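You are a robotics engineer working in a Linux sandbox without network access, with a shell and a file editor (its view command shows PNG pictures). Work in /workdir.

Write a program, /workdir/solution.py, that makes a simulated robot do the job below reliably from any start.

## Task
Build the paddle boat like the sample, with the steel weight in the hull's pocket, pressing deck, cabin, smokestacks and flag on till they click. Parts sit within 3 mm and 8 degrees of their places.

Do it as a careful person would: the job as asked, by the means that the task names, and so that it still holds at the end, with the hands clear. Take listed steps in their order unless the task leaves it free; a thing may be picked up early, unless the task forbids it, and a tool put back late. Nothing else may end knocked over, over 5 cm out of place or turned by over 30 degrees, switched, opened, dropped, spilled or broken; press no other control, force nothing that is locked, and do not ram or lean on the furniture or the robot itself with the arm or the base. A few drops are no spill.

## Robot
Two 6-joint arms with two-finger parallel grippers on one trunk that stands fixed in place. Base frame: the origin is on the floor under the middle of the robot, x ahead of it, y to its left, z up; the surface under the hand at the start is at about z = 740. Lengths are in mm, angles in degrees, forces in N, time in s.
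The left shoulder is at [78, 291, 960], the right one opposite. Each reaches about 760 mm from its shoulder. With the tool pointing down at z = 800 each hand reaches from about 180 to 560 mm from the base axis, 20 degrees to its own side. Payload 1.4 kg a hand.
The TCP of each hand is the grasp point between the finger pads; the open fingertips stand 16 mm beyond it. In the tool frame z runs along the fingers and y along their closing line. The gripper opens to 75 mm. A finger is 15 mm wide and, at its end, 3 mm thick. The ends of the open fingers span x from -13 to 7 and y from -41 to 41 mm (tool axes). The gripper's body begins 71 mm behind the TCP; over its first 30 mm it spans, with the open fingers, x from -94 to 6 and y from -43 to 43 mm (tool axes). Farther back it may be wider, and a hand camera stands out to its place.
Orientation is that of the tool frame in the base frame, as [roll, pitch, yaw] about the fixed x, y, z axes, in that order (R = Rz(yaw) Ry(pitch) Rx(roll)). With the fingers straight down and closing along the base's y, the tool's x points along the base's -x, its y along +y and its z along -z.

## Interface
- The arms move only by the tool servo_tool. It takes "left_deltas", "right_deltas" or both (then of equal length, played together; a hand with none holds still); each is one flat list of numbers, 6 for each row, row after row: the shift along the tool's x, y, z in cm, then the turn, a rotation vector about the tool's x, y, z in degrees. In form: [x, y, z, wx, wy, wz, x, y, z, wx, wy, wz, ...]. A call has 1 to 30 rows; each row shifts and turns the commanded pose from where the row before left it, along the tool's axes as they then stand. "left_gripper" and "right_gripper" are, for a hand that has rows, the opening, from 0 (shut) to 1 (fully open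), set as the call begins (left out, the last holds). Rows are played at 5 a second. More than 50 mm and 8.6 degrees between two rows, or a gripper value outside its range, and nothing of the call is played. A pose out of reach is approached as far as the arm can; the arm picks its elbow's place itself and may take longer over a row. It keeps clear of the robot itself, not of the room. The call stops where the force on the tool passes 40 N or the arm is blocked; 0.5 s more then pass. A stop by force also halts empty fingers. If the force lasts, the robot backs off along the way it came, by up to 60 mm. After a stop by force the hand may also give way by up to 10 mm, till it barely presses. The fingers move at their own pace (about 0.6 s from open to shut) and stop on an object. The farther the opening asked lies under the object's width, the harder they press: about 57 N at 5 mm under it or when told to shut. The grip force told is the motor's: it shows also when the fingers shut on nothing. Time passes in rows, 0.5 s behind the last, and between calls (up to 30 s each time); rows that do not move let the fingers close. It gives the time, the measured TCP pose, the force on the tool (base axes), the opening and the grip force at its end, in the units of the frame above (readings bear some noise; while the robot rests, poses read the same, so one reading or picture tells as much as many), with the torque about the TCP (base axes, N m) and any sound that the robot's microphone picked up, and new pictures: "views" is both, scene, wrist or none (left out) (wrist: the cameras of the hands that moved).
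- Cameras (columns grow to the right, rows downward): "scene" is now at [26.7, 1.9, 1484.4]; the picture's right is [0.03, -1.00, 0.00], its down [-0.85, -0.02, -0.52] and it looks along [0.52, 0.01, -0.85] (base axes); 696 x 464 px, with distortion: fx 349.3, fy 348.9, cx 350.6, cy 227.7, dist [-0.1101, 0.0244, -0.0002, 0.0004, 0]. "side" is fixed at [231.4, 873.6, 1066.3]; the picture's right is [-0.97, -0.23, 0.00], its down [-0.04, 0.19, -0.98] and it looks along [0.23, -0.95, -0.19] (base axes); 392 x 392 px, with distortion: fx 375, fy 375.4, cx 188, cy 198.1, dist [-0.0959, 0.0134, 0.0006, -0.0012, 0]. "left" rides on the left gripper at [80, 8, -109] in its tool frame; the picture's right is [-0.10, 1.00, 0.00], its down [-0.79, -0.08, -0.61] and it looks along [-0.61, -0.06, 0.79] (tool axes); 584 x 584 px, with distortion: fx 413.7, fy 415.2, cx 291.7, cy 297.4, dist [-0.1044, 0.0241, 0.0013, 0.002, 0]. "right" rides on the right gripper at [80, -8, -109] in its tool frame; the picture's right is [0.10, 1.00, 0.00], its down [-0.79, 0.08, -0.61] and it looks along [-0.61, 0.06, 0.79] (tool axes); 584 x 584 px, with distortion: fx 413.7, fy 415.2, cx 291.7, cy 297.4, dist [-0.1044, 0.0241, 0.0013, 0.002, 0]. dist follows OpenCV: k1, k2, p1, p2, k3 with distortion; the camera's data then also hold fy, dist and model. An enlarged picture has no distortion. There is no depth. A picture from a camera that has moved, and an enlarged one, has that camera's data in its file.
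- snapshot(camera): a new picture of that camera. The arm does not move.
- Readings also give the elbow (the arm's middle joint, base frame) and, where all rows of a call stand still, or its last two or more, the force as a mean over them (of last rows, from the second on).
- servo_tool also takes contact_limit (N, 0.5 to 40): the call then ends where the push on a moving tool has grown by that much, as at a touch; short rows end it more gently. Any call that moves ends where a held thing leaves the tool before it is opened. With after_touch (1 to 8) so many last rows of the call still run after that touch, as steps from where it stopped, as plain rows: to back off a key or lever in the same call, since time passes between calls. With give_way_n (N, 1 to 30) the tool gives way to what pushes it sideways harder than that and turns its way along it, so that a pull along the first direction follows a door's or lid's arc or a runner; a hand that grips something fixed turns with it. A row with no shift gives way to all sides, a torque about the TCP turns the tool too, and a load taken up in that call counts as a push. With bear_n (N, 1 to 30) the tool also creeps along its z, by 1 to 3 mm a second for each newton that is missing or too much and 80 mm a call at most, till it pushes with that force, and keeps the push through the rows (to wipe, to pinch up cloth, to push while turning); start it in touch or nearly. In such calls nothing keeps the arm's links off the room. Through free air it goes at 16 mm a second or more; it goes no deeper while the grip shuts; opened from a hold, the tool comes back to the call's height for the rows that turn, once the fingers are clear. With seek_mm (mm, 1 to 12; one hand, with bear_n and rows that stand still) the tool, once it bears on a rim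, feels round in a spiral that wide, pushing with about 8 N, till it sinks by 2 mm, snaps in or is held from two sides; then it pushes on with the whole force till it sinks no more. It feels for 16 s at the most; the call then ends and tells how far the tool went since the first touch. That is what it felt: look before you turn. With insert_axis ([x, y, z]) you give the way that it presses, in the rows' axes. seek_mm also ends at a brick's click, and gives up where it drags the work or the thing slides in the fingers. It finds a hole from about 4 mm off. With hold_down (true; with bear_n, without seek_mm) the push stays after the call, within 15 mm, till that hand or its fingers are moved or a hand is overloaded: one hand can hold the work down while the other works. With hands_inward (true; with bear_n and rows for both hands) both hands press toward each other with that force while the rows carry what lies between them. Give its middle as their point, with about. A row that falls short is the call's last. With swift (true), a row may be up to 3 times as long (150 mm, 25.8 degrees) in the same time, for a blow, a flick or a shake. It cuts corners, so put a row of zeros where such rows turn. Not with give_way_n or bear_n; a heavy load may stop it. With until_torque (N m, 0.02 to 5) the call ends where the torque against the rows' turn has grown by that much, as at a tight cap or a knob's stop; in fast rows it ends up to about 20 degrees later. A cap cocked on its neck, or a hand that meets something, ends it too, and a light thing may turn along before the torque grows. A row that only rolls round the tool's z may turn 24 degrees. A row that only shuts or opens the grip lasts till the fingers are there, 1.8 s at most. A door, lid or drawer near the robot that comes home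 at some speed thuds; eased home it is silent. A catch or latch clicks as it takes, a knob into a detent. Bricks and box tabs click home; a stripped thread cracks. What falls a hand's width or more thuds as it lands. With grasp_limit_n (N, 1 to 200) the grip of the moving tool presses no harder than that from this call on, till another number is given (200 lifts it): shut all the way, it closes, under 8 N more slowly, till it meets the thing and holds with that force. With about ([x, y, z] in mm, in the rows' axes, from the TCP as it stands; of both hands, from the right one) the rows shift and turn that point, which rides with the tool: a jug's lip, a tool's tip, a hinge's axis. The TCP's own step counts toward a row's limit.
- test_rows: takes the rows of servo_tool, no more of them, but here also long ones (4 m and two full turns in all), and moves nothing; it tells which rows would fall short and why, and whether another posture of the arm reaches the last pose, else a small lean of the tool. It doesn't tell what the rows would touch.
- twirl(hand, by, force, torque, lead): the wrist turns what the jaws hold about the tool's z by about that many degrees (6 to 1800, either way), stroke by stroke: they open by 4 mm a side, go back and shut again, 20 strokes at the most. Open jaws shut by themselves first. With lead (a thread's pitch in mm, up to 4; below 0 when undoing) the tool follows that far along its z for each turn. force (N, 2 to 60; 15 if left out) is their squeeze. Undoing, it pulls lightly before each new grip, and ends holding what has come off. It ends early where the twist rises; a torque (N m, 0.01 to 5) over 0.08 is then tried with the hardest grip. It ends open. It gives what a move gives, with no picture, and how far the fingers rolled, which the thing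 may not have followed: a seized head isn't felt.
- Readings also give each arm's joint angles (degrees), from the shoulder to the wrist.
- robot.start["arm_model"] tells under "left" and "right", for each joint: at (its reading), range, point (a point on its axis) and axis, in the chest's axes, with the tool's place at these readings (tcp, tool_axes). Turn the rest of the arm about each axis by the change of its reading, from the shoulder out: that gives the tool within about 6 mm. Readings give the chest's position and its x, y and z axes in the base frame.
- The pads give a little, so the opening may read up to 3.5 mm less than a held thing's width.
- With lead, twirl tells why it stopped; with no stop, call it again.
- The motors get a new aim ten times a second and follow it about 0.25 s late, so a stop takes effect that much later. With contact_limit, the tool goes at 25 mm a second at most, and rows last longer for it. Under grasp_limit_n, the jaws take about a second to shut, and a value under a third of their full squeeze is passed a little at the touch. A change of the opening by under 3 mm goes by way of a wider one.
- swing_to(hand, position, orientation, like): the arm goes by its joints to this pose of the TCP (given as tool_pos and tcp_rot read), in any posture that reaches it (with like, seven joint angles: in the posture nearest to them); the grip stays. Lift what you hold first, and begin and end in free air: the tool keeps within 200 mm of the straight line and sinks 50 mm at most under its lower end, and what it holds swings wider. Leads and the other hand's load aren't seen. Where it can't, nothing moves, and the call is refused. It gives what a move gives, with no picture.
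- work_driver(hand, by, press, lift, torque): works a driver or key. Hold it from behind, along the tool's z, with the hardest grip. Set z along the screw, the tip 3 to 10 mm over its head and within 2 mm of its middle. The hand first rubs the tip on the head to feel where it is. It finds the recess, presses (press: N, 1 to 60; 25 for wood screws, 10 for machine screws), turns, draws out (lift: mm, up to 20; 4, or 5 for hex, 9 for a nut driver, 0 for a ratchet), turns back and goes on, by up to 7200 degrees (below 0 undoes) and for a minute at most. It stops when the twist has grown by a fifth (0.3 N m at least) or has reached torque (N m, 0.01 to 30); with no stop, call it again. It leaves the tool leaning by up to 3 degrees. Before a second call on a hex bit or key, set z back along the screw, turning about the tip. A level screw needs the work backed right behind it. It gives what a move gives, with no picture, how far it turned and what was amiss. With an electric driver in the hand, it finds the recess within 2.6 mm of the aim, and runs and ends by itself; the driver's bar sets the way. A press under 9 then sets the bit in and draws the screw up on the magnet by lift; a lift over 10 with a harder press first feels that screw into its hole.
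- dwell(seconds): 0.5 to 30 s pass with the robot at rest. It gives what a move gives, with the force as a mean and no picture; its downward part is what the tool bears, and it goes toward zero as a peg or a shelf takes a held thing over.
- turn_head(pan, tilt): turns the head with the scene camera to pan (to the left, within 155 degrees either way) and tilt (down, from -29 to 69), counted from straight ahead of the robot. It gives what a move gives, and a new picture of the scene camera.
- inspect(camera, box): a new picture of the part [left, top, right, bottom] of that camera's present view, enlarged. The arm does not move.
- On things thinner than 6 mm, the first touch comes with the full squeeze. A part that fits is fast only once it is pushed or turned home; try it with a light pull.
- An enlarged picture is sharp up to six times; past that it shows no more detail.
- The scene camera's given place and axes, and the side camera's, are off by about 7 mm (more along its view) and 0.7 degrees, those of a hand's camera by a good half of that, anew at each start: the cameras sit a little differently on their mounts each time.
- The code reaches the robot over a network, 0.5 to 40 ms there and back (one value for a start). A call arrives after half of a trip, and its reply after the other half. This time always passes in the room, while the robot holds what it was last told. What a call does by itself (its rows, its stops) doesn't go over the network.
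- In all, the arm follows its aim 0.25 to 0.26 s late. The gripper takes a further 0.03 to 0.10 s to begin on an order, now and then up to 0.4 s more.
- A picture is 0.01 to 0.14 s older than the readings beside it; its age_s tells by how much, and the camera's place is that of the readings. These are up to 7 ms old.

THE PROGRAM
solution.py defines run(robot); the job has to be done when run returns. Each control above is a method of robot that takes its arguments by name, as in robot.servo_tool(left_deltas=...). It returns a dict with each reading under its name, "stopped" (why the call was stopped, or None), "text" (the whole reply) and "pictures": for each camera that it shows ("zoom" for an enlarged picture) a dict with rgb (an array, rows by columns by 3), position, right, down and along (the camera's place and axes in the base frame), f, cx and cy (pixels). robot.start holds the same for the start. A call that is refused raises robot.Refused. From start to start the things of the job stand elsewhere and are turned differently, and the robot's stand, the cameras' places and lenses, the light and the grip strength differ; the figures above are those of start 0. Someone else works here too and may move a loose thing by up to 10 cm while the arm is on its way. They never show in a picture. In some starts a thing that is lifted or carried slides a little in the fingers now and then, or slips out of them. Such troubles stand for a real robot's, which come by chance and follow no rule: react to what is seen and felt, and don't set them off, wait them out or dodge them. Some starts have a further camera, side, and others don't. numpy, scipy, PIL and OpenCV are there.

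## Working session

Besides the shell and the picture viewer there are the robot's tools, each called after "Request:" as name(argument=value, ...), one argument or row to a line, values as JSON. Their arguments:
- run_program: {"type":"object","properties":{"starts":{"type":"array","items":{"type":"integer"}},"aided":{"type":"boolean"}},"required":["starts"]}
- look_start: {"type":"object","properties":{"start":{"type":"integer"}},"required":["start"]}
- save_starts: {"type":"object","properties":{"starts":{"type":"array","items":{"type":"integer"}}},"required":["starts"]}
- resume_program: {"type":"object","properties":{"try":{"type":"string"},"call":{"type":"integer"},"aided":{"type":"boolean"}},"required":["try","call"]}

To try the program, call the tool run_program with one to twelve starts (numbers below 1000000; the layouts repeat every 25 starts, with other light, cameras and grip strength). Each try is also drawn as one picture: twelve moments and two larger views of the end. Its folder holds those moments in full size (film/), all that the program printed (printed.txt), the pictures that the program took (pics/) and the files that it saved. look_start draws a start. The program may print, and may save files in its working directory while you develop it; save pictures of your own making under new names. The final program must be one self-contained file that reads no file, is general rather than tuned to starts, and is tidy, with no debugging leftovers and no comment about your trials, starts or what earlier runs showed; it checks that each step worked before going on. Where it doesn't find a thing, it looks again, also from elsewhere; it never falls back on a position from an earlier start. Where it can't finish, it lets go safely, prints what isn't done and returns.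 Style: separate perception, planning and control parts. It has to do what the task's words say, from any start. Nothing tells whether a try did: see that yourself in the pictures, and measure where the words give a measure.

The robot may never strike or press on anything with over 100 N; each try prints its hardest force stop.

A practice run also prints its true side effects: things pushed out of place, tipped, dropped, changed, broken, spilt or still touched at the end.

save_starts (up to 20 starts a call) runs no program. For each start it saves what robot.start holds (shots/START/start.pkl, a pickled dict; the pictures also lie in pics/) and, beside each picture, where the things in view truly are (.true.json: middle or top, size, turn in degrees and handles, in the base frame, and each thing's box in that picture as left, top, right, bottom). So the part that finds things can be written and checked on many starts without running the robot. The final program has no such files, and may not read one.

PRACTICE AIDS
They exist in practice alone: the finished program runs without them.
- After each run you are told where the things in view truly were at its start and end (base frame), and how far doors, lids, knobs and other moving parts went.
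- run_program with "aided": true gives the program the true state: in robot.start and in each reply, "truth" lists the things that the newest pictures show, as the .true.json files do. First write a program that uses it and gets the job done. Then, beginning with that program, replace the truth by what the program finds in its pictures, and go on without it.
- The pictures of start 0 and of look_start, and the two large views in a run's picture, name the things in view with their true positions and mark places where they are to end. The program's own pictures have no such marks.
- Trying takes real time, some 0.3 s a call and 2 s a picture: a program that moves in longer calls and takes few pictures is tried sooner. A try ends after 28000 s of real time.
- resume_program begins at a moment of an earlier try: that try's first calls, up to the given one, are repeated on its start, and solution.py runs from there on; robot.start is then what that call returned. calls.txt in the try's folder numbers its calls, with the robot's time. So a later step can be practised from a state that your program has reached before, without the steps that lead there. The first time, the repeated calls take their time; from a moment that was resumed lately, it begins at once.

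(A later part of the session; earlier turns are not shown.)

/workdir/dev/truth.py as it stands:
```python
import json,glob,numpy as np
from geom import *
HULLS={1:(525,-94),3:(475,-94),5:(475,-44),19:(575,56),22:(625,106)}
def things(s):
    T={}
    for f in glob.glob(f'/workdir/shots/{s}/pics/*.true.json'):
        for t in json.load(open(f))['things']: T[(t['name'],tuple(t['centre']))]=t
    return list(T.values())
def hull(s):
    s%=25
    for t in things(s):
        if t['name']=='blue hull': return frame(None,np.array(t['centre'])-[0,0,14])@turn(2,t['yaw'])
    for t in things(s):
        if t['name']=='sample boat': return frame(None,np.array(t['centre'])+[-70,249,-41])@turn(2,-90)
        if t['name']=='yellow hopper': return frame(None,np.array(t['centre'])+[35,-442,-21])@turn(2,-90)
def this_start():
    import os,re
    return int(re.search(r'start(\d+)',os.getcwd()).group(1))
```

```bash
cd /workdir; cat dev/eyes.py dev/scene.py dev/devlog.py
```

```text
from see import *
from arm import *

SEARCH_ORDER = (CABIN, AXLE, STACK, RING, FLAG, DECK, WEIGHT)
HEAD_TILT = 57.0
CLOSE_SURE = 0.48
HELD = (3.0, 0.7, 3.0, 2.0, 8.0, 2.0)       # how a part may lie between the pads, in the tool's axes
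UNMOVED = (0.3, 0.3, 0.3, 0.5, 1.0, 0.5)    # how it may lie if it has not slid since the last look
SET_DOWN = (2.0, 2.0, 1.2, 4.0, 4.0, 6.0)   # how a part may lie just after it was let go


def table_points(step):
    x, y = np.meshgrid(np.arange(TABLE[0], TABLE[1] - 20, step), np.arange(TABLE[2], TABLE[3] + 1, step))
    return np.c_[x.ravel(), y.ravel(), np.zeros(x.size)]


def corners_of(kind, pose, margin=0.0):
    low, high = kind.shape.low - margin, kind.shape.high + margin
    return apply(pose, [(x, y, z) for x in (low[0], high[0]) for y in (low[1], high[1]) for z in (low[2], high[2])])


class Eyes:
    """Takes the pictures, and from them keeps the scene and the arms' models true. It moves no arm."""

    def __init__(self, rig):
        self.rig, self.scene = rig, None
        self.lenses = rig.robot.start["pictures"]
        self.white = {}
        self.unseen = table_points(20.0)

    def head_view(self, pan):
        return self.rig.call("turn_head", pan=float(pan), tilt=HEAD_TILT)["pictures"]["scene"]

    def find_hull(self):
        """The robot's base in the hull's frame, roughly."""
        for pan in (0, -40, 40):
            data = self.head_view(pan)
            for hull in Finder(Picture(data, white=whiteness(data["rgb"])), [], BOARD_HEIGHT).find(EMPTY_HULL):
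                return inverse(hull.pose)
        raise Setback("the hull is not in sight")

    def head_picture(self, base, boat):
        """A sharp picture of the whole bench, placed by the boats, with the base that follows from it."""
        x, y, _ = inverse(base)[:3, 3]
        lens = self.head_view(np.degrees(np.arctan2(y, x)))
        points = np.vstack([table_points(20.0) + [0, 0, z] for z in (TABLE_TOP, 40.0)])
        pixels = lens_pixels(lens, apply(inverse(base @ reported_pose(lens)), points))
        size = np.array(lens["rgb"].shape[1::-1])
        tile, low, high = size // 4, np.maximum(pixels.min(0), 0), np.minimum(pixels.max(0), size)
        counts = np.ceil((high - low - 10) / (tile - 10)).astype(int)
        tiles = []
        for left in np.linspace(low[0], high[0] - tile[0], counts[0]):
            for top in np.linspace(low[1], high[1] - tile[1], counts[1]):
                corner = np.maximum([left, top], 0).astype(int)
                if ((pixels > corner) & (pixels < corner + tile)).all(1).sum() > 5:
                    tiles.append(self.rig.call("inspect", camera="scene", box=np.r_[corner, corner + tile].tolist())["pictures"]["zoom"])
        picture, base, support = place_head(mosaic(tiles), base, boat)
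        log("head", support)  # dev
        if support < 0.4:
            raise Setback("the boat does not look as it should")
        return picture, base

    def survey(self):
        """Finds the loose parts with the head camera. The arms must be parked."""
        if self.scene is None:
            picture, base = self.head_picture(self.find_hull(), HULL)
            self.scene = Scene(base)
        else:
            picture, _ = self.head_picture(self.scene.base, self.scene.boat)
        scene = self.scene
        earlier, scene.loose = scene.loose, []
        robot = scene.robot_body({hand: arm.q for hand, arm in self.rig.arms.items()})
        finder = Finder(picture, scene.bodies() + [robot])
        for kind in SEARCH_ORDER:
            scene.loose += finder.find(kind, scene.lacking(kind))
        points = table_points(20.0)
        pixels = picture.project(points)
        self.unseen = points[~picture.inside(pixels) | (cast(picture, scene.bodies()[:2] + [robot], pixels)[2] >= 0)]
        for part in earlier:
            if scene.lacking(part.kind) and all(np.linalg.norm(part.middle - other.middle) > 17 for other in scene.loose):
                scene.loose.append(part)
        log_survey(picture, scene)  # dev

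    def hand_bodies(self, arm, camera, matched=False):
        tool = [camera, inverse(arm.model.mount)]
        return ([Body(shape, tool + [shift(y=side * arm.opening / 2)], matched) for side, shape in FINGERS.items()]
                + [Body(CARRIAGE, tool, False)])

    def hand_picture(self, arm, focus=None):
        """A picture from a hand's camera, enlarged on some points or whole, and that camera's pose to be fitted."""
        expected, covariance, _ = arm.model.expect(arm.angles)
        camera = Pose(expected, covariance)
        camera.M = arm.bias @ expected
        lens = self.lenses[arm.hand]
        if focus is None:
            data = self.rig.call("snapshot", camera=arm.hand)["pictures"][arm.hand]
        else:
            size = lens["rgb"].shape[0]
            pixels = np.clip(lens_pixels(lens, apply(inverse(camera.M), focus)), 0, size)
            half = np.clip(np.ptp(pixels, axis=0).max() / 2, size / 7, size / 2)
            middle = np.clip((pixels.min(0) + pixels.max(0)) / 2, half, size - half)
            corner = (middle - half).astype(int)
            data = self.rig.call("inspect", camera=arm.hand, box=np.r_[corner, corner + int(2 * half)].tolist())["pictures"]["zoom"]
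        white = self.white.setdefault(arm.hand, whiteness(data["rgb"]))
        dump_view(data, arm, self, camera)  # dev
        return Picture(data, [camera], white), camera

    def accept(self, arm, camera):
        """Takes a fitted camera as the truth of where the hand is."""
        log("  camera", untwist(inverse(camera.prior) @ camera.M))  # dev
        arm.model.learn(arm.angles, camera.M, camera.covariance)
        arm.bias = camera.M @ inverse(arm.model.expect(arm.angles)[0])

    def fit_mount(self, arm, picture):
        """Finds how the camera sits on the hand, from the open fingers in its picture."""
        mount = Pose(arm.model.rated_mount, [2.5, 2.5, 4.0, 0.3, 0.3, 0.3])
        chain, picture.chain = picture.chain, [mount]
        matches = align([picture], [Body(shape, [shift(y=side * arm.opening / 2)]) for side, shape in FINGERS.items()]
                        + [Body(CARRIAGE, [UPRIGHT], False)], (25.0, 15.0, 8.0, 5.0))
        log("mount", untwist(inverse(mount.prior) @ mount.M), np.array([100 * m.support(2.5) for m in matches]))  # dev
        log_picture("mount", picture, matches)  # dev
        arm.model.rated_mount, picture.chain = mount.M, chain

    def sight_boats(self, arm, first=False):
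        """Learns where the hand is from the boats in its picture; tells whether they were seen well."""
        picture, camera = self.hand_picture(arm)
        if first:
            self.fit_mount(arm, picture)
            camera = Pose(*arm.model.expect(arm.angles)[:2])
            picture.chain = [camera]
        bodies, hand = self.scene.bodies(matched=True), self.hand_bodies(arm, camera)
        recentre(picture, camera, bodies[:2], hand)
        matches = align([picture], bodies + hand, (20.0, 12.0, 7.0, 4.0, 3.0))
        lengths = np.array([match.lengths[match.outline].sum() for match in matches])
        support = lengths @ [match.support() for match in matches] / (lengths.sum() + 60.0)
        log("boats", support, lengths)  # dev
        log_picture("boats", picture, matches)  # dev
        if support > 0.55:
            self.accept(arm, camera)
        return support > 0.55

    def sight(self, arm, part, spread=None):
        """Fits a part that is not in the hand, starting from where it was; tells whether it is there."""
        focus = corners_of(part.kind, part.pose, 14.0 if spread is None else 25.0)
        picture, camera = self.hand_picture(arm, focus)
        known = self.scene.bodies(part, matched=True) + self.hand_bodies(arm, camera)
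        return self.best_fit(arm, Finder(picture, known), part, spread)

    def sight_held(self, arm, seat):
        """Fits the part in the hand, together with the boat under it; tells whether it is there."""
        part = arm.held
        focus = np.vstack([corners_of(part.kind, arm.tool @ part.pose, 8.0), corners_of(part.kind, seat, 24.0)])
        picture, camera = self.hand_picture(arm, focus)
        finder = Finder(picture, self.scene.bodies(matched=True) + self.hand_bodies(arm, camera))
        carrier = [camera, inverse(arm.model.mount)]
        if part.score > SURE:
            seen = finder.fit(part.kind, part.pose, UNMOVED, carrier)
            if seen.score > max(part.score - 0.15, CLOSE_SURE) and np.all(np.array(gap(seen.pose, part.pose)) < (0.4, 1.2)):
                return self.take(arm, finder, part, seen)
        return self.best_fit(arm, finder, part, HELD, carrier)

    def best_fit(self, arm, finder, part, spread, carrier=()):
        camera = finder.picture.chain[0]
        start, tries = camera.M, []
        for aside in 6.0 * np.vstack([np.zeros(3), np.eye(3), -np.eye(3)]):
            camera.M = start
            tries.append((finder.fit(part.kind, part.pose, spread, carrier, aside), camera.M, camera.covariance, finder.matches))
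            if tries[-1][0].score > 0.72:
                break
        seen, camera.M, camera.covariance, finder.matches = max(tries, key=lambda fit: fit[0].score)
        return self.take(arm, finder, part, seen)

    def take(self, arm, finder, part, seen):
        """Takes a sighting as the truth about a part and the hand, if it is good enough."""
        log("sight", part.kind.name, seen.score, untwist(inverse(part.pose) @ seen.pose), np.array([100 * m.support() for m in finder.matches]))  # dev
        log_picture(part.kind.name, finder.picture, finder.matches)  # dev
        if seen.score > CLOSE_SURE:
            part.pose, part.score = seen.pose, seen.score
            self.accept(arm, finder.picture.chain[0])
        return seen.score > CLOSE_SURE

    def search(self, arm, kind, lost=None):
        """Looks for a part of a kind in the whole of a hand's picture, and enters it in the scene."""
        picture, camera = self.hand_picture(arm)
        picture.chain = [camera.M]
        if lost in self.scene.loose:
            self.scene.loose.remove(lost)
        found = Finder(picture, self.scene.bodies() + self.hand_bodies(arm, camera.M)).find(kind)
        log("search", kind.name, [(part.score, part.middle) for part in found])  # dev
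        log_picture("search", picture, [])  # dev
        self.scene.loose += found
        return bool(found)
from fit import *
from models import *
from kin import *


def within(box, points, margin=0.0):
    x, y = points[..., 0], points[..., 1]
    return (x > box[0] - margin) & (x < box[1] + margin) & (y > box[2] - margin) & (y < box[3] + margin)


def ground(points, margin=0.0):
    """Height of the board or the table under each point."""
    return np.where(within(BOARD, points, margin), 0.0, TABLE_TOP)


class Part:
    def __init__(self, kind, pose, score=0.0):
        self.kind, self.pose, self.score = kind, pose, score

    @property
    def middle(self):
        return apply(self.pose, self.kind.shape.centre)

    def body(self):
        return Body(self.kind.shape, [self.pose], matched=False)


class Scene:
    """What is known of the bench: the robot's base in the hull's frame, the loose parts and the boat so far."""

    def __init__(self, base):
        self.base, self.loose, self.built = base, [], []
        self.boat = HULL

    def set_built(self, parts):
        self.built = list(parts)
        self.boat = merged([(HULL, UPRIGHT)] + [(part.kind.shape, part.pose) for part in self.built])

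    def lacking(self, kind):
        """How many parts of a kind are not accounted for."""
        return sum(k is kind for k, _ in BUILD_ORDER) - sum(part.kind is kind for part in self.loose + self.built)

    def bodies(self, without=None, matched=False):
        """All that can show in a picture; the two boats can serve to place the camera."""
        return ([Body(self.boat, [UPRIGHT], matched), Body(SAMPLE_BOAT, [UPRIGHT], matched), Body(FITTINGS, [UPRIGHT], False)]
                + [part.body() for part in self.loose if part is not without])

    def robot_body(self, joints):
        """The robot's stand and arms, as far as they hide the bench from the head."""
        shape = Shape()
        shape.slab(rectangle(*STAND[:4]), *STAND[4:], GREY)
        cube = np.array([(x, y, z) for x in (-1, 1) for y in (-1, 1) for z in (-1, 1)])
        for hand, q in joints.items():
            balls = [middle + 0.65 * radius * cube for middle, radius in zip(*arm_balls(hand, q))]
            for a, b in zip(balls, balls[1:]):
                shape.solid(np.vstack([a, b]), GREY)
        return Body(shape.done(), [self.base], matched=False)


def resting(shape, M, level=None):
    """The poses in which a shape with this turn and middle can lie: flat, or leaning over the board's edge."""
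    middle = apply(M, shape.centre)
    if level is not None:
        return [shift(z=level - apply(M, shape.vertices)[:, 2].min()) @ M]
    skin = apply(M, shape.skin[::1 + len(shape.skin) // 1500]) - middle
    low = skin[skin[:, 2] < skin[:, 2].min() + 2.5]
    on_board = within(BOARD, low + middle)
    poses = []
    if on_board.any() and within(BOARD, middle, 6.0):
        poses += resting(shape, M, 0.0)
    if not within(BOARD, low + middle, -6.0).any():
        poses += resting(shape, M, TABLE_TOP)
    if on_board.all() or not on_board.any():
        return poses or resting(shape, M, TABLE_TOP)
    x, y, _ = middle + low[~on_board].mean(0)
    outward = np.array([(-1, 0, 0), (1, 0, 0), (0, -1, 0), (0, 1, 0)])[
        np.argmax([BOARD[0] - x, x - BOARD[1], BOARD[2] - y, y - BOARD[3]])]
    if (low[on_board] @ outward).max() < 12:
        axis = np.cross([0, 0, 1], outward)
        for angle in np.arange(4, 46, 2):
            R = rotvec(np.radians(angle) * axis)
            points = skin @ R.T + middle
            floor = ground(points)
            rise = floor - points[:, 2]
            if floor[rise.argmax()] < 0:
                poses.append(frame(R, middle + [0, 0, rise.max()]) @ shift(*-middle) @ M)
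                break
    return poses or resting(shape, M, TABLE_TOP)
import numpy as np, cv2, pickle, time, os, re
np.set_printoptions(precision=1,suppress=True,linewidth=220)
DEV=dict(t=0.0,calls=0,truth=None,n=0,f=None,extra='')
def log(*a):
    s='%3d %5.0f '%(DEV['calls'],DEV['t'])+' '.join('%.2f'%x if isinstance(x,float) else str(x) for x in a)
    if os.path.basename(os.getcwd())=='workdir': print(s); return
    with open('log.txt','a') as f: f.write(s+'\n')
def log_reply(control,r):
    DEV['calls']+=1; DEV['t']=r.get('time_s',DEV['t'])
    if r.get('truth'): DEV['truth']=r['truth']
    extra=[l for l in r['text'].split('\n') if l and not any(l.startswith(p) for p in('left_','right_','time_s','chest','head pan','left joints','right joints','stops so far'))]
    if extra and control not in('inspect',): log('>>',' / '.join(extra)[:400])
def log_picture(tag,picture,matches,rot=True):
    from geom import apply
    DEV['n']+=1
    if os.path.basename(os.getcwd())=='workdir': return
    im=np.ascontiguousarray(picture.rgb[...,::-1]).copy()
    for m in matches:
        u=picture.project(apply(m.body.place,m.points)); w=m.residuals(1.5)[1] if hasattr(m,'ratings') else np.ones(len(u))
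        for p,ww in zip(u,w): cv2.circle(im,tuple(int(v) for v in np.round(p*16)),14,(0,200,0) if ww>.1 else (255,0,255),-1,cv2.LINE_AA,4)
    cv2.imwrite('o%03d_%s.jpg'%(DEV['calls'],tag.replace(' ','_')),im[::-1,::-1] if rot else im)
def dump(tag,obj):
    if os.path.basename(os.getcwd())!='workdir': pickle.dump(obj,open('d%03d_%s.pkl'%(DEV['calls'],tag.replace(' ','_')),'wb'))
import io
def _kinds():
    import models
    return {id(v):k for k,v in vars(models).items() if isinstance(v,(models.Kind,models.Shape))}
class _P(pickle.Pickler):
    def persistent_id(s,o):
        if type(o).__name__=='Rig': return 'RIG'
        if type(o).__name__ in('Kind','Shape'):
            if not hasattr(s,'k'): s.k=_kinds()
            return s.k.get(id(o))
class _U(pickle.Unpickler):
    rig=None
    def persistent_load(s,p):
        import models
        return s.rig if p=='RIG' else getattr(models,p)
def save_state(path,obj):
    with open(path,'wb') as f: _P(f).dump(obj)
def load_state(path,rig=None):
    with open(path,'rb') as f:
        u=_U(f);u.rig=rig;return u.load()
def _light(scene):
    import copy
    s=copy.copy(scene);s.boat=None;return s
def dump_view(data,arm,eyes,camera):
    if os.path.basename(os.getcwd())!='workdir' and DEV.get('views',True):
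        save_state('v%03d.pkl'%DEV['calls'],dict(data=data,arm=arm,scene=_light(eyes.scene),white=eyes.white,camera=camera))
def checkpoint(b):
    if os.path.basename(os.getcwd())!='workdir':
        e=dict(vars(b.eyes));e['scene']=_light(e['scene'])
        save_state('c%03d.pkl'%DEV['calls'],dict(arms=b.rig.arms,clicks=b.rig.clicks,eyes=e,b={k:v for k,v in vars(b).items() if k not in('rig','eyes')},calls=DEV['calls']))
        log('checkpoint cpu %.0f'%time.process_time())
def resume(b,path):
    d=load_state(path,b.rig);b.rig.arms=d['arms'];b.rig.clicks=d['clicks'];vars(b.eyes).update(d['eyes']);vars(b).update(d['b']);DEV['calls']=d['calls']
    b.eyes.scene.set_built(b.eyes.scene.built)
def log_survey(picture,scene):
    from fit import Edges
    for p in scene.loose: log('  found',p.kind.name,p.score,p.middle,'lean %.0f'%p.kind.lean(p.pose),'up %.1f'%p.pose[2,2])
    B=scene.bodies();log_picture('survey',picture,[Edges(picture,b,B) for b in B if len(b.shape.points)],rot=False)
```

```bash
cd /workdir; cat dev/see.py; cat lg.sh; cat t11.py
```

```text
from scene import *


def whiteness(rgb):
    """The colour cast of a picture, from its pale pixels."""
    pixels = rgb[::4, ::4].reshape(-1, 3).astype(float)
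    top, low = pixels.max(1), pixels.min(1)
    saturation = (top - low) / (top + low + 1)
    lit = (low > 70) & (top < 250)
    if lit.sum() < 50:
        return np.ones(3)
    pale = pixels[lit & (saturation <= max(0.14, np.percentile(saturation[lit], 15)))]
    return np.median(pale / pale.mean(1, keepdims=True), axis=0)


def mosaic(tiles):
    """Joins enlarged pictures from one viewpoint into one picture's data."""
    pictures = [Picture(tile) for tile in tiles]
    along = unit(sum(p.reported[:3, 2] for p in pictures))
    right = unit(np.cross(pictures[0].reported[:3, 1], along))
    axes = np.array([right, np.cross(along, right), along]).T
    f = float(np.median([p.f for p in pictures]))
    warps = [np.diag([f, f, 1.0]) @ axes.T @ p.reported[:3, :3]
             @ np.linalg.inv([[p.f, 0, p.centre[0]], [0, p.f, p.centre[1]], [0, 0, 1]]) for p in pictures]
    corners = np.vstack([cv2.perspectiveTransform(rectangle(0, p.size[0], 0, p.size[1])[None], warp)[0]
                         for p, warp in zip(pictures, warps)])
    low = corners.min(0)
    size = tuple(int(n) for n in corners.max(0) - low)
    total = np.zeros((size[1], size[0], 4), np.float32)
    for p, warp in zip(pictures, warps):
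        fade = np.outer(*[np.clip(np.minimum(np.arange(n), np.arange(n)[::-1]) / 25.0, 0.001, 1) for n in p.size[::-1]])
        layer = np.dstack([p.rgb * fade[..., None], fade]).astype(np.float32)
        total += cv2.warpPerspective(layer, np.array([[1, 0, -low[0]], [0, 1, -low[1]], [0, 0, 1]]) @ warp, size)
    return dict(rgb=(total[..., :3] / np.maximum(total[..., 3:], 1e-6)).astype(np.uint8), f=f,
                cx=PIXEL_ORIGIN - low[0], cy=PIXEL_ORIGIN - low[1], position=tiles[0]["position"],
                right=axes[:, 0], down=axes[:, 1], along=along)


def outlines(picture, bodies, grow=0):
    """The pixels that the bodies cover."""
    mask = np.zeros(picture.size[::-1], np.uint8)
    for body in bodies:
        M = inverse(picture.camera) @ body.place
        for solid in body.shape.solids:
            local = apply(M, solid[1])
            if local[:, 2].min() > 10:
                cv2.fillConvexPoly(mask, cv2.convexHull(picture.pixels(local).round().astype(np.int32)), 1)
    return cv2.dilate(mask, np.ones((2 * grow + 1,) * 2, np.uint8)) > 0


def on_level(picture, pixels, height):
    """Where the rays of these pixels meet a level plane."""
    camera = picture.camera
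    rays = picture.rays(pixels) @ camera[:3, :3].T
    return camera[:3, 3] + rays * ((height - camera[2, 3]) / np.minimum(rays[..., 2:], -1e-3))


def scale_at(picture, point):
    """Pixels per millimetre at a point."""
    return picture.f / np.linalg.norm(point - picture.camera[:3, 3])


class Finder:
    """Finds parts in one picture whose camera is placed. With a level given, they lie on that plane."""

    def __init__(self, picture, known, level=None):
        self.picture, self.known, self.level = picture, list(known), level
        self.masks, self.matches = {}, []

    def mask(self, colour):
        if colour not in self.masks:
            self.masks[colour] = likeness(self.picture.image, colour) > 0.5
        return self.masks[colour]

    def overlap(self, kind, poses, centre=None):
        """For each pose, how well the part's colour in the picture fills the place where it would show.

        With a blob's centre given, each pose in the list is first slid onto it."""
        picture, colour = self.picture, kind.spot[0]
        corners = picture.project(np.vstack([apply(M, kind.shape.vertices) for M in poses]))
        low, high = corners.min(0), corners.max(0)
        low, high = np.maximum(low - 0.12 * (high - low), 0), np.minimum(high + 0.12 * (high - low), picture.size - 1)
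        if (high - low).min() < 3:
            return np.zeros(len(poses))
        stride = max(1, int(np.sqrt((high - low).prod() / 2500)))
        pixels = np.stack(np.meshgrid(*[np.arange(int(a), int(b), stride) for a, b in zip(low, high)]), -1).reshape(-1, 2)
        behind, other, _ = cast(picture, self.known, pixels)
        seen = self.mask(colour)[pixels[:, 1], pixels[:, 0]]
        shares = []

        def shown(M):
            depth, met, _ = cast(picture, [Body(kind.shape, [M])], pixels)
            return (met == colour) & (depth < behind)

        for k, M in enumerate(poses):
            due = shown(M)
            if centre is not None and kind.shape.radius < 40 and due.any():
                height = apply(M, kind.spot[1])[2]
                poses[k] = shift(*(on_level(picture, centre, height) - on_level(picture, pixels[due].mean(0), height))) @ M
                due = shown(poses[k])
            counted = (other != colour) | due
            shares.append((due & seen).sum() / (((due | seen) & counted).sum() + 1.0))
        return np.array(shares)

    def placed(self, kind, turned, point, pixel):
        """The resting poses of a turned part that put one of its points behind a pixel."""
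        height = apply(turned, point)[2] - apply(turned, kind.shape.vertices)[:, 2].min()

        def behind_pixel(M, z):
            return shift(*(on_level(self.picture, pixel, z) - apply(M, point))) @ M

        start = behind_pixel(turned, height + (self.level or 0.0) - 3.0 * (self.level is None))
        return [behind_pixel(M, apply(M, point)[2]) for M in resting(kind.shape, start, self.level)]

    def colour_guesses(self, kind):
        colour, point = kind.spot
        picture = self.picture
        free = self.mask(colour) & ~outlines(picture, [b for b in self.known if any(s[2] == colour for s in b.shape.solids)], 3)
        free = cv2.morphologyEx(free.astype(np.uint8), cv2.MORPH_CLOSE, np.ones((5, 5), np.uint8))
        _, _, stats, centres = cv2.connectedComponentsWithStats(free)
        guesses = []
        for area, centre in sorted(zip(stats[1:, 4], centres[1:]), key=lambda blob: -blob[0])[:10]:
            where = on_level(picture, centre, point[2] + (self.level or 0.0))
            size = area / scale_at(picture, where) ** 2
            if not kind.areas[0] < size < kind.areas[1] or (self.level is None and not within(TABLE, where, 10.0)):
                continue
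            poses, odds = [], []
            for rest in kind.rests:
                for yaw in kind.headings(rest):
                    found = self.placed(kind, turn(2, yaw) @ rest, point, centre)
                    poses, odds = poses + found, odds + [0.05 * (rest is UPRIGHT)] * len(found)
            rating = self.overlap(kind, poses, centre)
            guesses += [poses[k] for k in np.argsort(-rating - odds)[:kind.tries] if rating[k] > 0.2]
        return guesses

    def edge_guesses(self, kind, cell=1.25):
        """Slides the outline of the part's top face over the edges in a view from straight above."""
        picture = self.picture
        area = on_level(picture, rectangle(0, picture.size[0], 0, picture.size[1]), 0.0)[:, :2]
        low = np.maximum(area.min(0), [TABLE[0], TABLE[2]]) - 15
        high = np.minimum(area.max(0), [TABLE[1], TABLE[3]]) + 15
        if (high - low).min() < 30:
            return []
        x, y = np.meshgrid(*[np.arange(a, b, cell) for a, b in zip(low, high)])
        points = np.stack([x, y, np.full_like(x, 6.0)], -1)
        pixels = picture.project(points)
        blur = max(0.3, 0.4 * cell * scale_at(picture, points.mean((0, 1))))
        maps = pixels.astype(np.float32)
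        top = cv2.remap(cv2.GaussianBlur(picture.image, (0, 0), blur), maps[..., 0], maps[..., 1], cv2.INTER_LINEAR)
        free = cv2.remap((~outlines(picture, self.known, 2)).astype(np.float32), maps[..., 0], maps[..., 1], cv2.INTER_NEAREST)
        free *= picture.inside(pixels, 4) * (top.max(2) > 25)
        shades = np.log(top + 20)
        shades = np.dstack([shades.mean(2), shades[..., 0] - shades[..., 2]])
        gx, gy = (cv2.Sobel(shades, cv2.CV_32F, *order) / 8 for order in ((1, 0), (0, 1)))
        gx, gy = (np.take_along_axis(g, np.hypot(gx, gy).argmax(2)[..., None], 2)[..., 0] for g in (gx, gy))
        steep = np.hypot(gx, gy)
        strength, facing = free * steep ** 2 / (steep ** 2 + 0.025 ** 2), np.arctan2(gy, gx)
        fields = [cv2.GaussianBlur(cv2.dilate(strength * np.cos(facing - k * np.pi / 12) ** 8, np.ones((2, 2), np.uint8)),
                                   (0, 0), 0.8) for k in range(12)]
        pale = likeness(top, kind.shape.solids[0][2]) * free
        pad = int(kind.shape.radius / cell) + 2
        fields, pale = [np.pad(f, pad) for f in fields], np.pad(pale, pad)

        def mean_at(layers, offsets):
            steps = np.round(offsets / cell).astype(int) + pad
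            return sum(f[j:j + x.shape[0], i:i + x.shape[1]] for f, (i, j) in zip(layers, steps)) / len(steps)

        guesses = []
        for rest, face, point in kind.faces:
            rim = Shape(np.ptp(face[:, 0]) / 12)
            rim.rim(face, 0, WHITE)
            rim.slab(face, 0, 1, WHITE)
            rim.done()
            best, best_yaw = np.zeros_like(x), np.zeros_like(x)
            for yaw in range(0, 360 // kind.folds, 2 + 2 * kind.folds):
                R = turn(2, yaw)[:2, :2]
                normals = rim.normal_b[:, :2] @ R.T
                bins = np.round(np.arctan2(normals[:, 1], normals[:, 0]) * 12 / np.pi).astype(int) % 12
                offsets = rim.points[:, :2] @ R.T
                rating = mean_at([fields[k] for k in bins], offsets) * mean_at([pale] * 8, 0.6 * offsets[::len(offsets) // 8][:8]) ** 2
                best_yaw[rating > best] = yaw
                best = np.maximum(best, rating)
            peaks = np.argwhere((best == cv2.dilate(best, np.ones((5, 5), np.uint8))) & (best > max(0.2, 0.5 * best.max())))
            for j, i in sorted(peaks, key=lambda peak: -best[tuple(peak)])[:kind.tries]:
                for flip in range(0, 360, 180 * kind.folds):
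                    guesses += self.placed(kind, turn(2, best_yaw[j, i] + flip) @ rest, point, pixels[j, i])
        return guesses

    def fit(self, kind, guess, spread=None, carrier=(), aside=(0, 0, 0)):
        """Refines a guess on the picture's edges and rates it from 0 to 1.

        Without a spread the part is taken to be at rest. A carried part's pose and spread are in its carrier's frame."""
        middle = apply(guess, kind.shape.centre)
        leaning = spread is None and kind.lean(guess) > 2.5
        spread = np.array(spread or (LEANING if leaning else LYING))
        pose = Pose(shift(*middle), spread)
        pose.M = shift(*(middle + aside))
        body = Body(kind.shape, [*carrier, pose, shift(*-middle) @ guess])
        where = apply(body.place, kind.shape.centre)
        scale = scale_at(self.picture, where)
        reaches = np.geomspace(max(4.0, 1.5 * max(spread[0], 1.0) * scale), max(3.0, 0.8 * scale), 3)
        near = [b for b in self.known
                if b.matched or b.shape.radius + 150 > np.linalg.norm(apply(b.place, b.shape.centre) - where)]
        self.matches = align([self.picture], [body] + near, reaches, limit=250)
        if not self.matches or self.matches[0].body is not body:
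            return Part(kind, guess, 0.0)
        score = self.matches[0].support(max(1.5, kind.blur * scale)) * min(1.0, 2.5 * self.matches[0].exposed)
        if kind.spot:
            score = max(0.5 * (score + self.overlap(kind, [body.place])[0]), score * ramp(scale, 1.5, 2.5))
        strain = untwist(inverse(pose.prior) @ pose.M)[2:5] / spread[2:5]
        return Part(kind, compose(body.chain[-2:]), score - 0.004 * max(0.0, strain @ strain - 4.0) - 0.02 * leaning)

    def find(self, kind, count=1):
        """The best sightings of a kind, apart from each other."""
        guesses = [] if count < 1 else self.colour_guesses(kind) if kind.spot else self.edge_guesses(kind)
        found = []
        for part in sorted((self.fit(kind, guess) for guess in guesses), key=lambda part: -part.score):
            if part.score > SURE and len(found) < count and all(np.linalg.norm(part.middle - p.middle) > 17 for p in found):
                found.append(part)
        self.known += [part.body() for part in found]
        return found


SURE = 0.55
LYING, LEANING = (4.0, 4.0, 0.8, 1.0, 1.0, 10.0), (4.0, 4.0, 3.0, 7.0, 7.0, 10.0)


def place_head(data, base, boat):
    """Fits the head camera to the two boats. Returns its picture, the robot's base in the hull's frame and the fit's worth."""
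    picture = Picture(data, white=whiteness(data["rgb"]))
    hull = Pose(np.eye(4), [20.0, 20.0, 2.0, 0.2, 0.2, 5.0])
    picture.chain = [hull, base, Pose(picture.reported, [7.0, 7.0, 10.0, 0.7, 0.7, 0.7])]
    bodies = [Body(shape, [UPRIGHT]) for shape in (boat, SAMPLE_BOAT)]
    scale = scale_at(picture, np.zeros(3))
    align([picture], bodies[:1], [12 * scale, 5 * scale, 2 * scale])
    matches = align([picture], bodies, [8 * scale, 4 * scale, 2 * scale])
    base, picture.chain = compose(picture.chain[:2]), [picture.camera]
    return picture, base, matches[0].support(2.0) if matches else 0.0


def recentre(picture, camera, landmarks, hand, stride=4, reach=28):
    """Turns a badly placed camera till the landmarks' colours fall on those in its picture."""
    pixels = np.stack(np.meshgrid(*[np.arange(0, n, stride) for n in picture.size]), -1)
    due = cast(picture, landmarks, pixels.reshape(-1, 2))[1].reshape(pixels.shape[:2])
    in_view = ~outlines(picture, hand)[::stride, ::stride]
    agreement = sum(cv2.matchTemplate(np.pad((likeness(picture.image[::stride, ::stride], colour) - 0.3) * in_view, reach)
                                      .astype(np.float32), (due == colour).astype(np.float32), cv2.TM_CCORR)
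                    for colour in (BLUE, RED, YELLOW))
    if (due == BLUE).any():
        middle = pixels[due == BLUE].mean(0)
        slide = (np.array(cv2.minMaxLoc(agreement)[3]) - reach) * stride
        axis = np.cross(picture.rays(middle + slide), picture.rays(middle))
        camera.M = camera.M @ frame(rotvec(axis))


def lens_pixels(lens, local):
    """Where points in a camera's frame fall in its plain, distorted picture."""
    flat = local[:, :2] / np.maximum(local[:, 2:], 1.0)
    square = np.minimum((flat ** 2).sum(1, keepdims=True), 2.0)
    return flat * (1 + lens["dist"][0] * square + lens["dist"][1] * square ** 2) * lens["f"] + [lens["cx"], lens["cy"]]
#!/bin/bash
grep -v -e nudge -e "  camera" -e found -e taken -e "  settle" -e checkpoint runs/$1*/log.txt -h | cut -c1-${2:-170}
import sys;sys.path.insert(0,'/workdir/dev')
from plan import *
import truth,time,re
exec(open('t8.py').read().split('import truth,glob,time,re')[1].split('import os')[0])
class A: pass
def scene_of(L):
    T=truth.hull(L);sc=Scene(inverse(T));arms=[]
    for h in HANDS:
        a=A();a.hand=h;a.model=ArmModel(h,sc.base,np.eye(4));a.model.errors[:]=0;arms.append(a)
    for name,c,yaw,tilt in TR[L]:
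        for kind in (WEIGHT,AXLE,DECK,RING,CABIN,STACK,FLAG):
            if name.endswith(kind.name):
                rest=kind.rests[1] if 80<tilt<100 and kind is not AXLE else UPRIGHT
                M=inverse(T)@shift(*c)@turn(2,yaw)@rest@shift(*-kind.shape.centre)
                ps=resting(kind.shape,M);want=0 if kind is AXLE or tilt>80 else tilt
                P=min(ps,key=lambda P:abs(apply(P,kind.shape.centre)[2]-(c[2]-752))+.3*abs(kind.lean(P)-want)*(kind is not AXLE))
                sc.loose.append(Part(kind,P))
    return sc,arms
def tilt_of(M): return np.degrees(np.arccos(-M[2,2]))
if __name__=='__main__':
  for L in map(int,sys.argv[1:]):
    sc,arms=scene_of(L);out=[];t0=time.time()
    for kind,seat in BUILD_ORDER:
        ps=[p for p in sc.loose if p.kind is kind]
        if not ps: out.append(kind.name[-4:]+' none');sc.set_built(sc.built+[Part(kind,seat)]);continue
        part=ps[0];s=kind.name[-4:]
        for i in range(3):
            try: t=Planner(sc,arms,part).transfer(seat)
            except Setback: s+=' FAIL';break
            s+=' %s%.1f(%.0f>%.0f w%.0f)'%(t.arm.hand[0].upper(),t.cost,tilt_of(t.pick.pose@t.grip.pose),tilt_of(t.drop.pose@t.grip.pose),t.grip.width);part.pose=t.drop.pose
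            if t.final:break
        out.append(s);sc.loose.remove(part);sc.set_built(sc.built+[Part(kind,seat)])
    print(L,'%.0fs'%(time.time()-t0),' | '.join(out),flush=True)
```

```bash
cd /workdir; cat dev/models.py dev/geom.py
```

```text
from dataclasses import dataclass
from shapes import *

# All places are in the hull's frame: origin on the board under its middle, x to the bow, y away from the robot.
BOARD_HEIGHT = 752.0
BOARD, TABLE = (-371.0, 383.0, -135.0, 119.5), (-393.0, 490.0, -178.0, 170.0)
TABLE_TOP = -12.0
STAND = (-400.0, 157.0, -385.0, 385.0, 865.0, 915.0)    # the robot's own plate, in the base frame
SAMPLE = shift(249.0, 70.0)
HALF_OUTLINE = np.array([(-77, 21), (-69, 29), (23, 29), (51, 21), (71, 8), (77, 2)], float)
OUTLINE = np.vstack([HALF_OUTLINE * [1, -1], HALF_OUTLINE[::-1]])
AXLE_X = -19.0


def hull_shape():
    shape, inner = Shape(3.0), inset(OUTLINE, 3.0)
    foot, floor, notch, flare, top = 0.6, 3.4, 16.6, 25.0, 27.6
    shape.slab(OUTLINE, foot, floor, BLUE)
    shape.rim(OUTLINE, foot, BLUE, up=-1.0)
    shape.corners(OUTLINE, foot, top, BLUE)
    shape.rim(inner, floor, BLUE, outward=-1.0)
    for a, b, c, d in zip(OUTLINE, np.roll(OUTLINE, -1, 0), np.roll(inner, -1, 0), inner):
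        normal = np.array([b[1] - a[1], a[0] - b[0], 0])
        if a[1] != b[1]:
            shape.slab([a, b, c, d], foot, top, BLUE)
            shape.edge([*a, top], [*b, top], [0, 0, 1], normal, BLUE)
            shape.edge([*d, top], [*c, top], [0, 0, 1], -normal, BLUE)
            continue
        shape.slab(rectangle(AXLE_X - 4, AXLE_X + 4, a[1], d[1]), foot, notch, BLUE)
        for ends in ((a, d), (b, c)):
            side = np.sign(ends[0][0] - AXLE_X)
            cut = [(AXLE_X + 7.3 * side, top), (AXLE_X + 4 * side, flare), (AXLE_X + 4 * side, notch), (AXLE_X, notch)]
            shape.solid([[x, end[1], z] for end in ends
                         for x, z in cut[:2] + [(cut[1][0], foot), (end[0], foot), (end[0], top)]], BLUE)
            for end, facing in zip(ends, (normal, -normal)):
                for (x0, z0), (x1, z1) in zip([(end[0], top)] + cut, cut):
                    shape.edge([x0, end[1], z0], [x1, end[1], z1], [side * (z1 - z0), 0, side * (x0 - x1)], facing, BLUE)
    bracket = np.array([(23.4, -12.4), (23.4, 12.4), (12.3, 12.4), (12.3, 9.7), (20.7, 9.7), (20.7, -9.7),
                        (12.3, -9.7), (12.3, -12.4)])
    for side in (-1, 1):
        shape.rim(bracket * side + [AXLE_X, 0], 7.3, BLUE)
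        for wall in (rectangle(20.7, 23.4, -12.4, 12.4), rectangle(12.3, 20.7, 9.7, 12.4), rectangle(12.3, 20.7, -12.4, -9.7)):
            shape.slab(wall * side + [AXLE_X, 0], foot, 7.3, BLUE)
        shape.slab(rectangle(77.5, 84, -14, 14) * side, 0, 8, WOOD)
        for x in (-56, 14):
            shape.slab(rectangle(x - 9, x + 9, 29.5 * side, 36.5 * side), 0, 8, WOOD)
    return shape.done()


def weight_shape():
    shape = Shape()
    corners = np.array([(x, y, z) for x in (-1, 1) for y in (-1, 1) for z in (-1, 1)])
    shape.polyhedron(np.vstack([corners * ((20, 9, 5.5) - 0.6 * bevel) for bevel in 1 - np.eye(3)]), STEEL)
    return shape.done()


def axle_shape():
    shape = Shape(2.5)
    shape.lathe([(3, -32), (3, 32)], STEEL, turn(0, -90), sides=16)
    for end in (turn(0, -90), turn(0, 90)):
        shape.lathe([(18, 32), (18, 34)], RED, end, sides=32)
        shape.lathe([(18, 44), (18, 46)], RED, end, sides=32)
        shape.solid(apply(end, [[16 * np.cos(a), 16 * np.sin(a), z] for a in np.arange(8) * np.pi / 4 for z in (32, 46)]), RED)
    return shape.done()


def deck_shape():
    shape = Shape(3.0)
    shape.prism(OUTLINE, -2, 0, WHITE)
    shape.slab(inset(OUTLINE, 3.5), -6, -2, WHITE)
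    shape.prism(rectangle(-28.8, 14.8, -13.9, 13.9), 0, 11.7, WHITE, rooted=True)
    shape.lathe(peg(3.9, 0, 17.7, (1.1, 1.5)), WHITE, shift(-59), rooted=True, sides=16)
    shape.lathe(peg(3.0, 0, 8.8, (1.1, 1.5)), WHITE, shift(45), rooted=True, sides=16)
    return shape.done()


def ring_shape():
    shape = Shape()
    shape.lathe([(12, -5), (14, -3), (14, 3), (12, 5), (7.5, 5), (5.5, 3), (5.5, -3), (7.5, -5)], ORANGE, hollow=True, sides=32)
    return shape.done()


def cabin_shape():
    shape = Shape(2.5)
    shape.prism(rectangle(-25.9, 25.9, -18, 18), 0.4, 21.8, YELLOW)
    shape.prism(rectangle(-28, 28, -20, 20), 21.8, 23.7, YELLOW)
    for side in (-1, 1):
        shape.lathe(peg(3.9, 23.7, 32.2, (1.15, 2.1)), YELLOW, shift(15 * side), rooted=True, sides=12)
        for x in (-14, 0, 14):
            shape.disc(shift(x, 18.4 * side, 13.1) @ turn(0, -90 * side), 4.65, NAVY)
        for y in (-7, 7):
            shape.disc(shift(26.3 * side, y, 13.1) @ turn(1, 90 * side), 4.65, NAVY)
    return shape.done()


def stack_shape():
    shape = Shape()
    shape.lathe([(8.9, 0.1), (8.9, 21.9)], RED, sides=32)
    shape.lathe([(9.47, 21.9), (9.47, 26.7), (9.1, 27.05)], BLACK, sides=32)
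    return shape.done()


def flag_shape():
    shape = Shape()
    shape.lathe([(8.05, 0.1), (8.05, 14.9)], WHITE)
    shape.lathe(peg(2.0, 14.9, 47, (0.8, 1.0)), WHITE, rooted=True, sides=16)
    shape.polyhedron([[x, y, z] for y in (-1, 1) for x, z in ((1.5, 29.1), (1.5, 45.1), (21.3, 38.1))], GREEN)
    return shape.done()


def fittings_shape():
    """The low things that are fixed to the board, and the next kit's board."""
    shape = Shape()
    shape.slab(rectangle(TABLE[0] - 60, TABLE[0], *BOARD[2:]), TABLE_TOP, 0, WOOD)
    for x in (-296, -272):
        shape.slab(rectangle(x - 2.5, x + 2.5, -97, -3), 0, 3, WOOD)
    shape.slab(rectangle(272, 279, -63, -56), 0, 7, WOOD)
    shape.slab(rectangle(233, 305, -1, 17), 0, 0.2, WHITE)
    return shape.done()


# A finger's sections along the tool's z: z, front x, back x, and inner and outer y beyond half the opening.
FINGER = np.array([(-60, 8.3, -92.8, 2.8, 23.6), (-50, 7.9, -66.1, 2.1, 21.4), (-35, 7.5, -46.9, 1.2, 15.5),
                   (-20, 7.3, -35.2, 0.76, 9.2), (-8, 6.8, -25.4, 0.3, 5.75), (2, 6.9, -17.3, -0.1, 4.2),
                   (10, 7.0, -10.6, 0.0, 2.7), (15.8, 5.7, -5.1, 0.0, 2.5)])


def finger_shape(side):
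    shape = Shape()
    rings = [np.array([[front, side * inner, z], [front, side * outer, z], [back, side * outer, z], [back, side * inner, z]])
             for z, front, back, inner, outer in FINGER]
    for a, b in zip(rings, rings[1:]):
        shape.solid(np.vstack([a, b]), GREY)
        faces = [np.array([a[k - 1], a[k], b[k], b[k - 1]]) for k in range(4)]
        normals = [np.cross(f[2] - f[0], f[3] - f[1]) for f in faces]
        normals = [n * np.sign(n @ (f.mean(0) - np.vstack([a, b]).mean(0))) for n, f in zip(normals, faces)]
        for k in range(4):
            shape.edge(a[k], b[k], normals[k], normals[(k + 1) % 4], GREY, count=6)
            if b is rings[-1]:
                shape.edge(b[k - 1], b[k], normals[k], [0, 0, 1], GREY, count=3)
    return shape.done()


def carriage_shape():
    shape = Shape()
    shape.slab(rectangle(-95, 11, -70, 70), -105, -57, GREY)
    return shape.done()


def turns(axis, step):
    return [turn(axis, a) for a in range(0, 360, step)]


UPRIGHT = np.eye(4)


@dataclass
class Hold:
    """A place on a part for the two pads."""
    headings: tuple     # of the closing line, from the part's y
    width: float
    band: tuple         # the heights between which the pads touch
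    tips: float         # the height that the fingertips reach down to
    x: float = 0.0
    cost: float = 0.0
    firm: bool = True   # false where the hold only serves to move the part to a better place


@dataclass(eq=False)
class Kind:
    """What the parts of one kind share."""
    name: str
    shape: Shape
    twins: np.ndarray               # the turns that leave it the same
    rests: tuple = (UPRIGHT,)       # the ways in which it can lie
    folds: int = 1                  # how often its outline repeats in a full turn when upright; 0 if it is round
    spot: tuple = ()                # the colour that it is found by, and the middle of that colour
    areas: tuple = ()               # the least and the most of that colour that shows, in square millimetres
    faces: tuple = ()               # for pale parts: rest, outline and middle of the face that is then on top
    tries: int = 3                  # how many guesses at a sighting are worth refining
    blur: float = 0.4               # how wide its edges look
    holds: tuple = ()
    lead: float = 0.0               # the depth of its fit
    play: float = 0.8               # how far off it may come to its fit
    clicks: bool = False
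    axis: int = None                # the axis that it is round about, if any

    def headings(self, rest):
        folds = self.folds if rest is UPRIGHT else 1
        return range(0, 360 // folds, 15) if folds else [0]

    def lean(self, M):
        """The angle between a pose and the nearest way to lie flat."""
        ups = np.array([rest[2, :3] for rest in self.rests]) @ self.twins[:, :3, :3]
        return np.degrees(np.arccos(min(1.0, (ups @ M[2, :3]).max())))


def both(first, second):
    return np.array([a @ b for a in first for b in second])


ALL_ROUND = tuple(range(0, 360, 15))
HULL, FITTINGS, CARRIAGE = hull_shape(), fittings_shape(), carriage_shape()
FINGERS = {side: finger_shape(side) for side in (-1, 1)}
WEIGHT = Kind("steel weight", weight_shape(), both(turns(2, 180), turns(0, 180)), (UPRIGHT, turn(0, 90)), 2, tries=4, blur=1.2,
              faces=((UPRIGHT, rectangle(-20, 20, -9, 9), (0, 0, 5.5)), (turn(0, 90), rectangle(-20, 20, -5.5, 5.5), (0, 9, 0))),
              holds=(Hold((0,), 18, (-5.5, 5.5), -2.5), Hold((90,), 40, (-5.5, 5.5), 0.7, cost=0.5),
                     Hold((90,), 40, (-5.5, 5.5), -3.0, cost=0.3)), lead=4.0, play=0.5)
AXLE = Kind("paddle wheel axle", axle_shape(), both(turns(2, 180), turns(1, 10)), spot=(RED, (0, 39, 0)),
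            areas=(250, 1500), tries=2, holds=(Hold((90,), 6, (-1, 1), -3.8),), lead=11.0, play=1.4, axis=1)
DECK = Kind("deck", deck_shape(), UPRIGHT[None], faces=((UPRIGHT, OUTLINE, (0, 0, 0)),),
            holds=(Hold((0, 180), 28, (0, 11), 2.6, -7), Hold((90, 270), 44, (0, 11), 2.6, -7),
                   Hold(ALL_ROUND, 8, (0, 16), 3.0, -59, 2.5, False)), lead=4.0, clicks=True)
RING = Kind("life ring", ring_shape(), both(turns(0, 180), turns(2, 15)), folds=0, spot=(ORANGE, (0, 0, 0)),
            areas=(150, 1100), holds=(Hold((0,), 28, (-3, 3), -2.4),), lead=18.0, play=1.4, axis=2)
CABIN = Kind("cabin", cabin_shape(), np.array(turns(2, 180)), (UPRIGHT, turn(0, 85), turn(1, 85)), 2,
             spot=(YELLOW, (0, 0, 14)), areas=(500, 4000),
             holds=(Hold((0,), 40, (21, 24), 11.0), Hold((90,), 56, (21, 24), 13.0, cost=0.3),
                    Hold(ALL_ROUND, 8, (24, 30), 26.0, 15, 2.5, False)), lead=12.0, clicks=True)
STACK = Kind("smokestack", stack_shape(), np.array(turns(2, 15)), (UPRIGHT, turn(1, 88.7)), 0, spot=(RED, (0, 0, 10)),
             areas=(25, 600), holds=(Hold((0,), 19, (0, 27), 9.0), Hold((0,), 19, (0, 27), 16.0, cost=0.4)), lead=8.5, clicks=True, axis=2)
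FLAG = Kind("flag", flag_shape(), UPRIGHT[None], (UPRIGHT,) + tuple(turn(1, 90) @ turn(2, a) for a in (-70, 70, 180)),
            spot=(GREEN, (8, 0, 37.5)), areas=(8, 260), tries=8, holds=(Hold(ALL_ROUND, 16, (0, 15), 3.0),), lead=9.0, clicks=True)
DECK_TOP, ROOF_TOP = 30.0, 54.0
BUILD_ORDER = [(WEIGHT, shift(AXLE_X, 0, 8.5)), (AXLE, shift(AXLE_X, 0, 20)), (DECK, shift(z=DECK_TOP)),
               (RING, shift(-59, 0, DECK_TOP + 5)), (CABIN, shift(-7, 0, DECK_TOP)), (STACK, shift(-22, 0, ROOF_TOP)),
               (STACK, shift(8, 0, ROOF_TOP)), (FLAG, shift(45, 0, DECK_TOP))]
SAMPLE_BOAT = merged([(HULL, SAMPLE)] + [(kind.shape, SAMPLE @ seat) for kind, seat in BUILD_ORDER[1:]])
EMPTY_HULL = Kind("hull", HULL, UPRIGHT[None], spot=(BLUE, (-5, 0, 14)), areas=(3000, 13000))
import numpy as np
import cv2


def rotvec(v):
    """Rotation matrix of a rotation vector in radians."""
    return cv2.Rodrigues(np.asarray(v, float))[0]


def logrot(R):
    """Rotation vector (radians) of a rotation matrix."""
    w = np.array([R[2, 1] - R[1, 2], R[0, 2] - R[2, 0], R[1, 0] - R[0, 1]]) / 2
    s, c = np.linalg.norm(w), (np.trace(R) - 1) / 2
    if s > 1e-6:
        return w * np.arctan2(s, c) / s
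    return w if c > 0 else cv2.Rodrigues(np.ascontiguousarray(R))[0].ravel()


def frame(R=None, p=(0, 0, 0)):
    M = np.eye(4)
    if R is not None:
        M[:3, :3] = R
    M[:3, 3] = p
    return M


def shift(x=0.0, y=0.0, z=0.0):
    return frame(None, (x, y, z))


def turn(axis, degrees):
    """Frame turned about its x (0), y (1) or z (2) axis."""
    c, s = np.cos(np.radians(degrees)), np.sin(np.radians(degrees))
    i, j = (axis + 1) % 3, (axis + 2) % 3
    M = np.eye(4)
    M[i, i], M[i, j], M[j, i], M[j, j] = c, -s, s, c
    return M


def inverse(M):
    return frame(M[:3, :3].T, -M[:3, :3].T @ M[:3, 3])


def apply(M, points):
    return np.asarray(points, float) @ M[:3, :3].T + M[:3, 3]


def unit(v):
    v = np.asarray(v, float)
    return v / np.maximum(np.linalg.norm(v, axis=-1, keepdims=True), 1e-12)


def twist(v):
    """Frame of a step (x, y, z in mm, then a rotation vector in degrees)."""
    return frame(rotvec(np.radians(v[3:])), v[:3])


def untwist(M):
    return np.r_[M[:3, 3], np.degrees(logrot(M[:3, :3]))]


def gap(A, B):
    """Distance (mm) and angle (degrees) between two frames."""
    v = untwist(inverse(A) @ B)
    return np.linalg.norm(v[:3]), np.linalg.norm(v[3:])


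def offset(A, B, point=(0, 0, 0)):
    """The shift of a point that rides with a frame from A to B, and the turn; in the outer axes."""
    return np.r_[apply(B, point) - apply(A, point), np.degrees(logrot(B[:3, :3] @ A[:3, :3].T))]


def blend(A, B, t):
    """Frame on the straight way from A to B."""
    return frame(A[:3, :3] @ rotvec(t * logrot(A[:3, :3].T @ B[:3, :3])), A[:3, 3] + t * (B[:3, 3] - A[:3, 3]))


def heading(M):
    return np.degrees(np.arctan2(M[1, 0], M[0, 0]))


def wrap(a, period=360.0):
    return (a + period / 2) % period - period / 2
```

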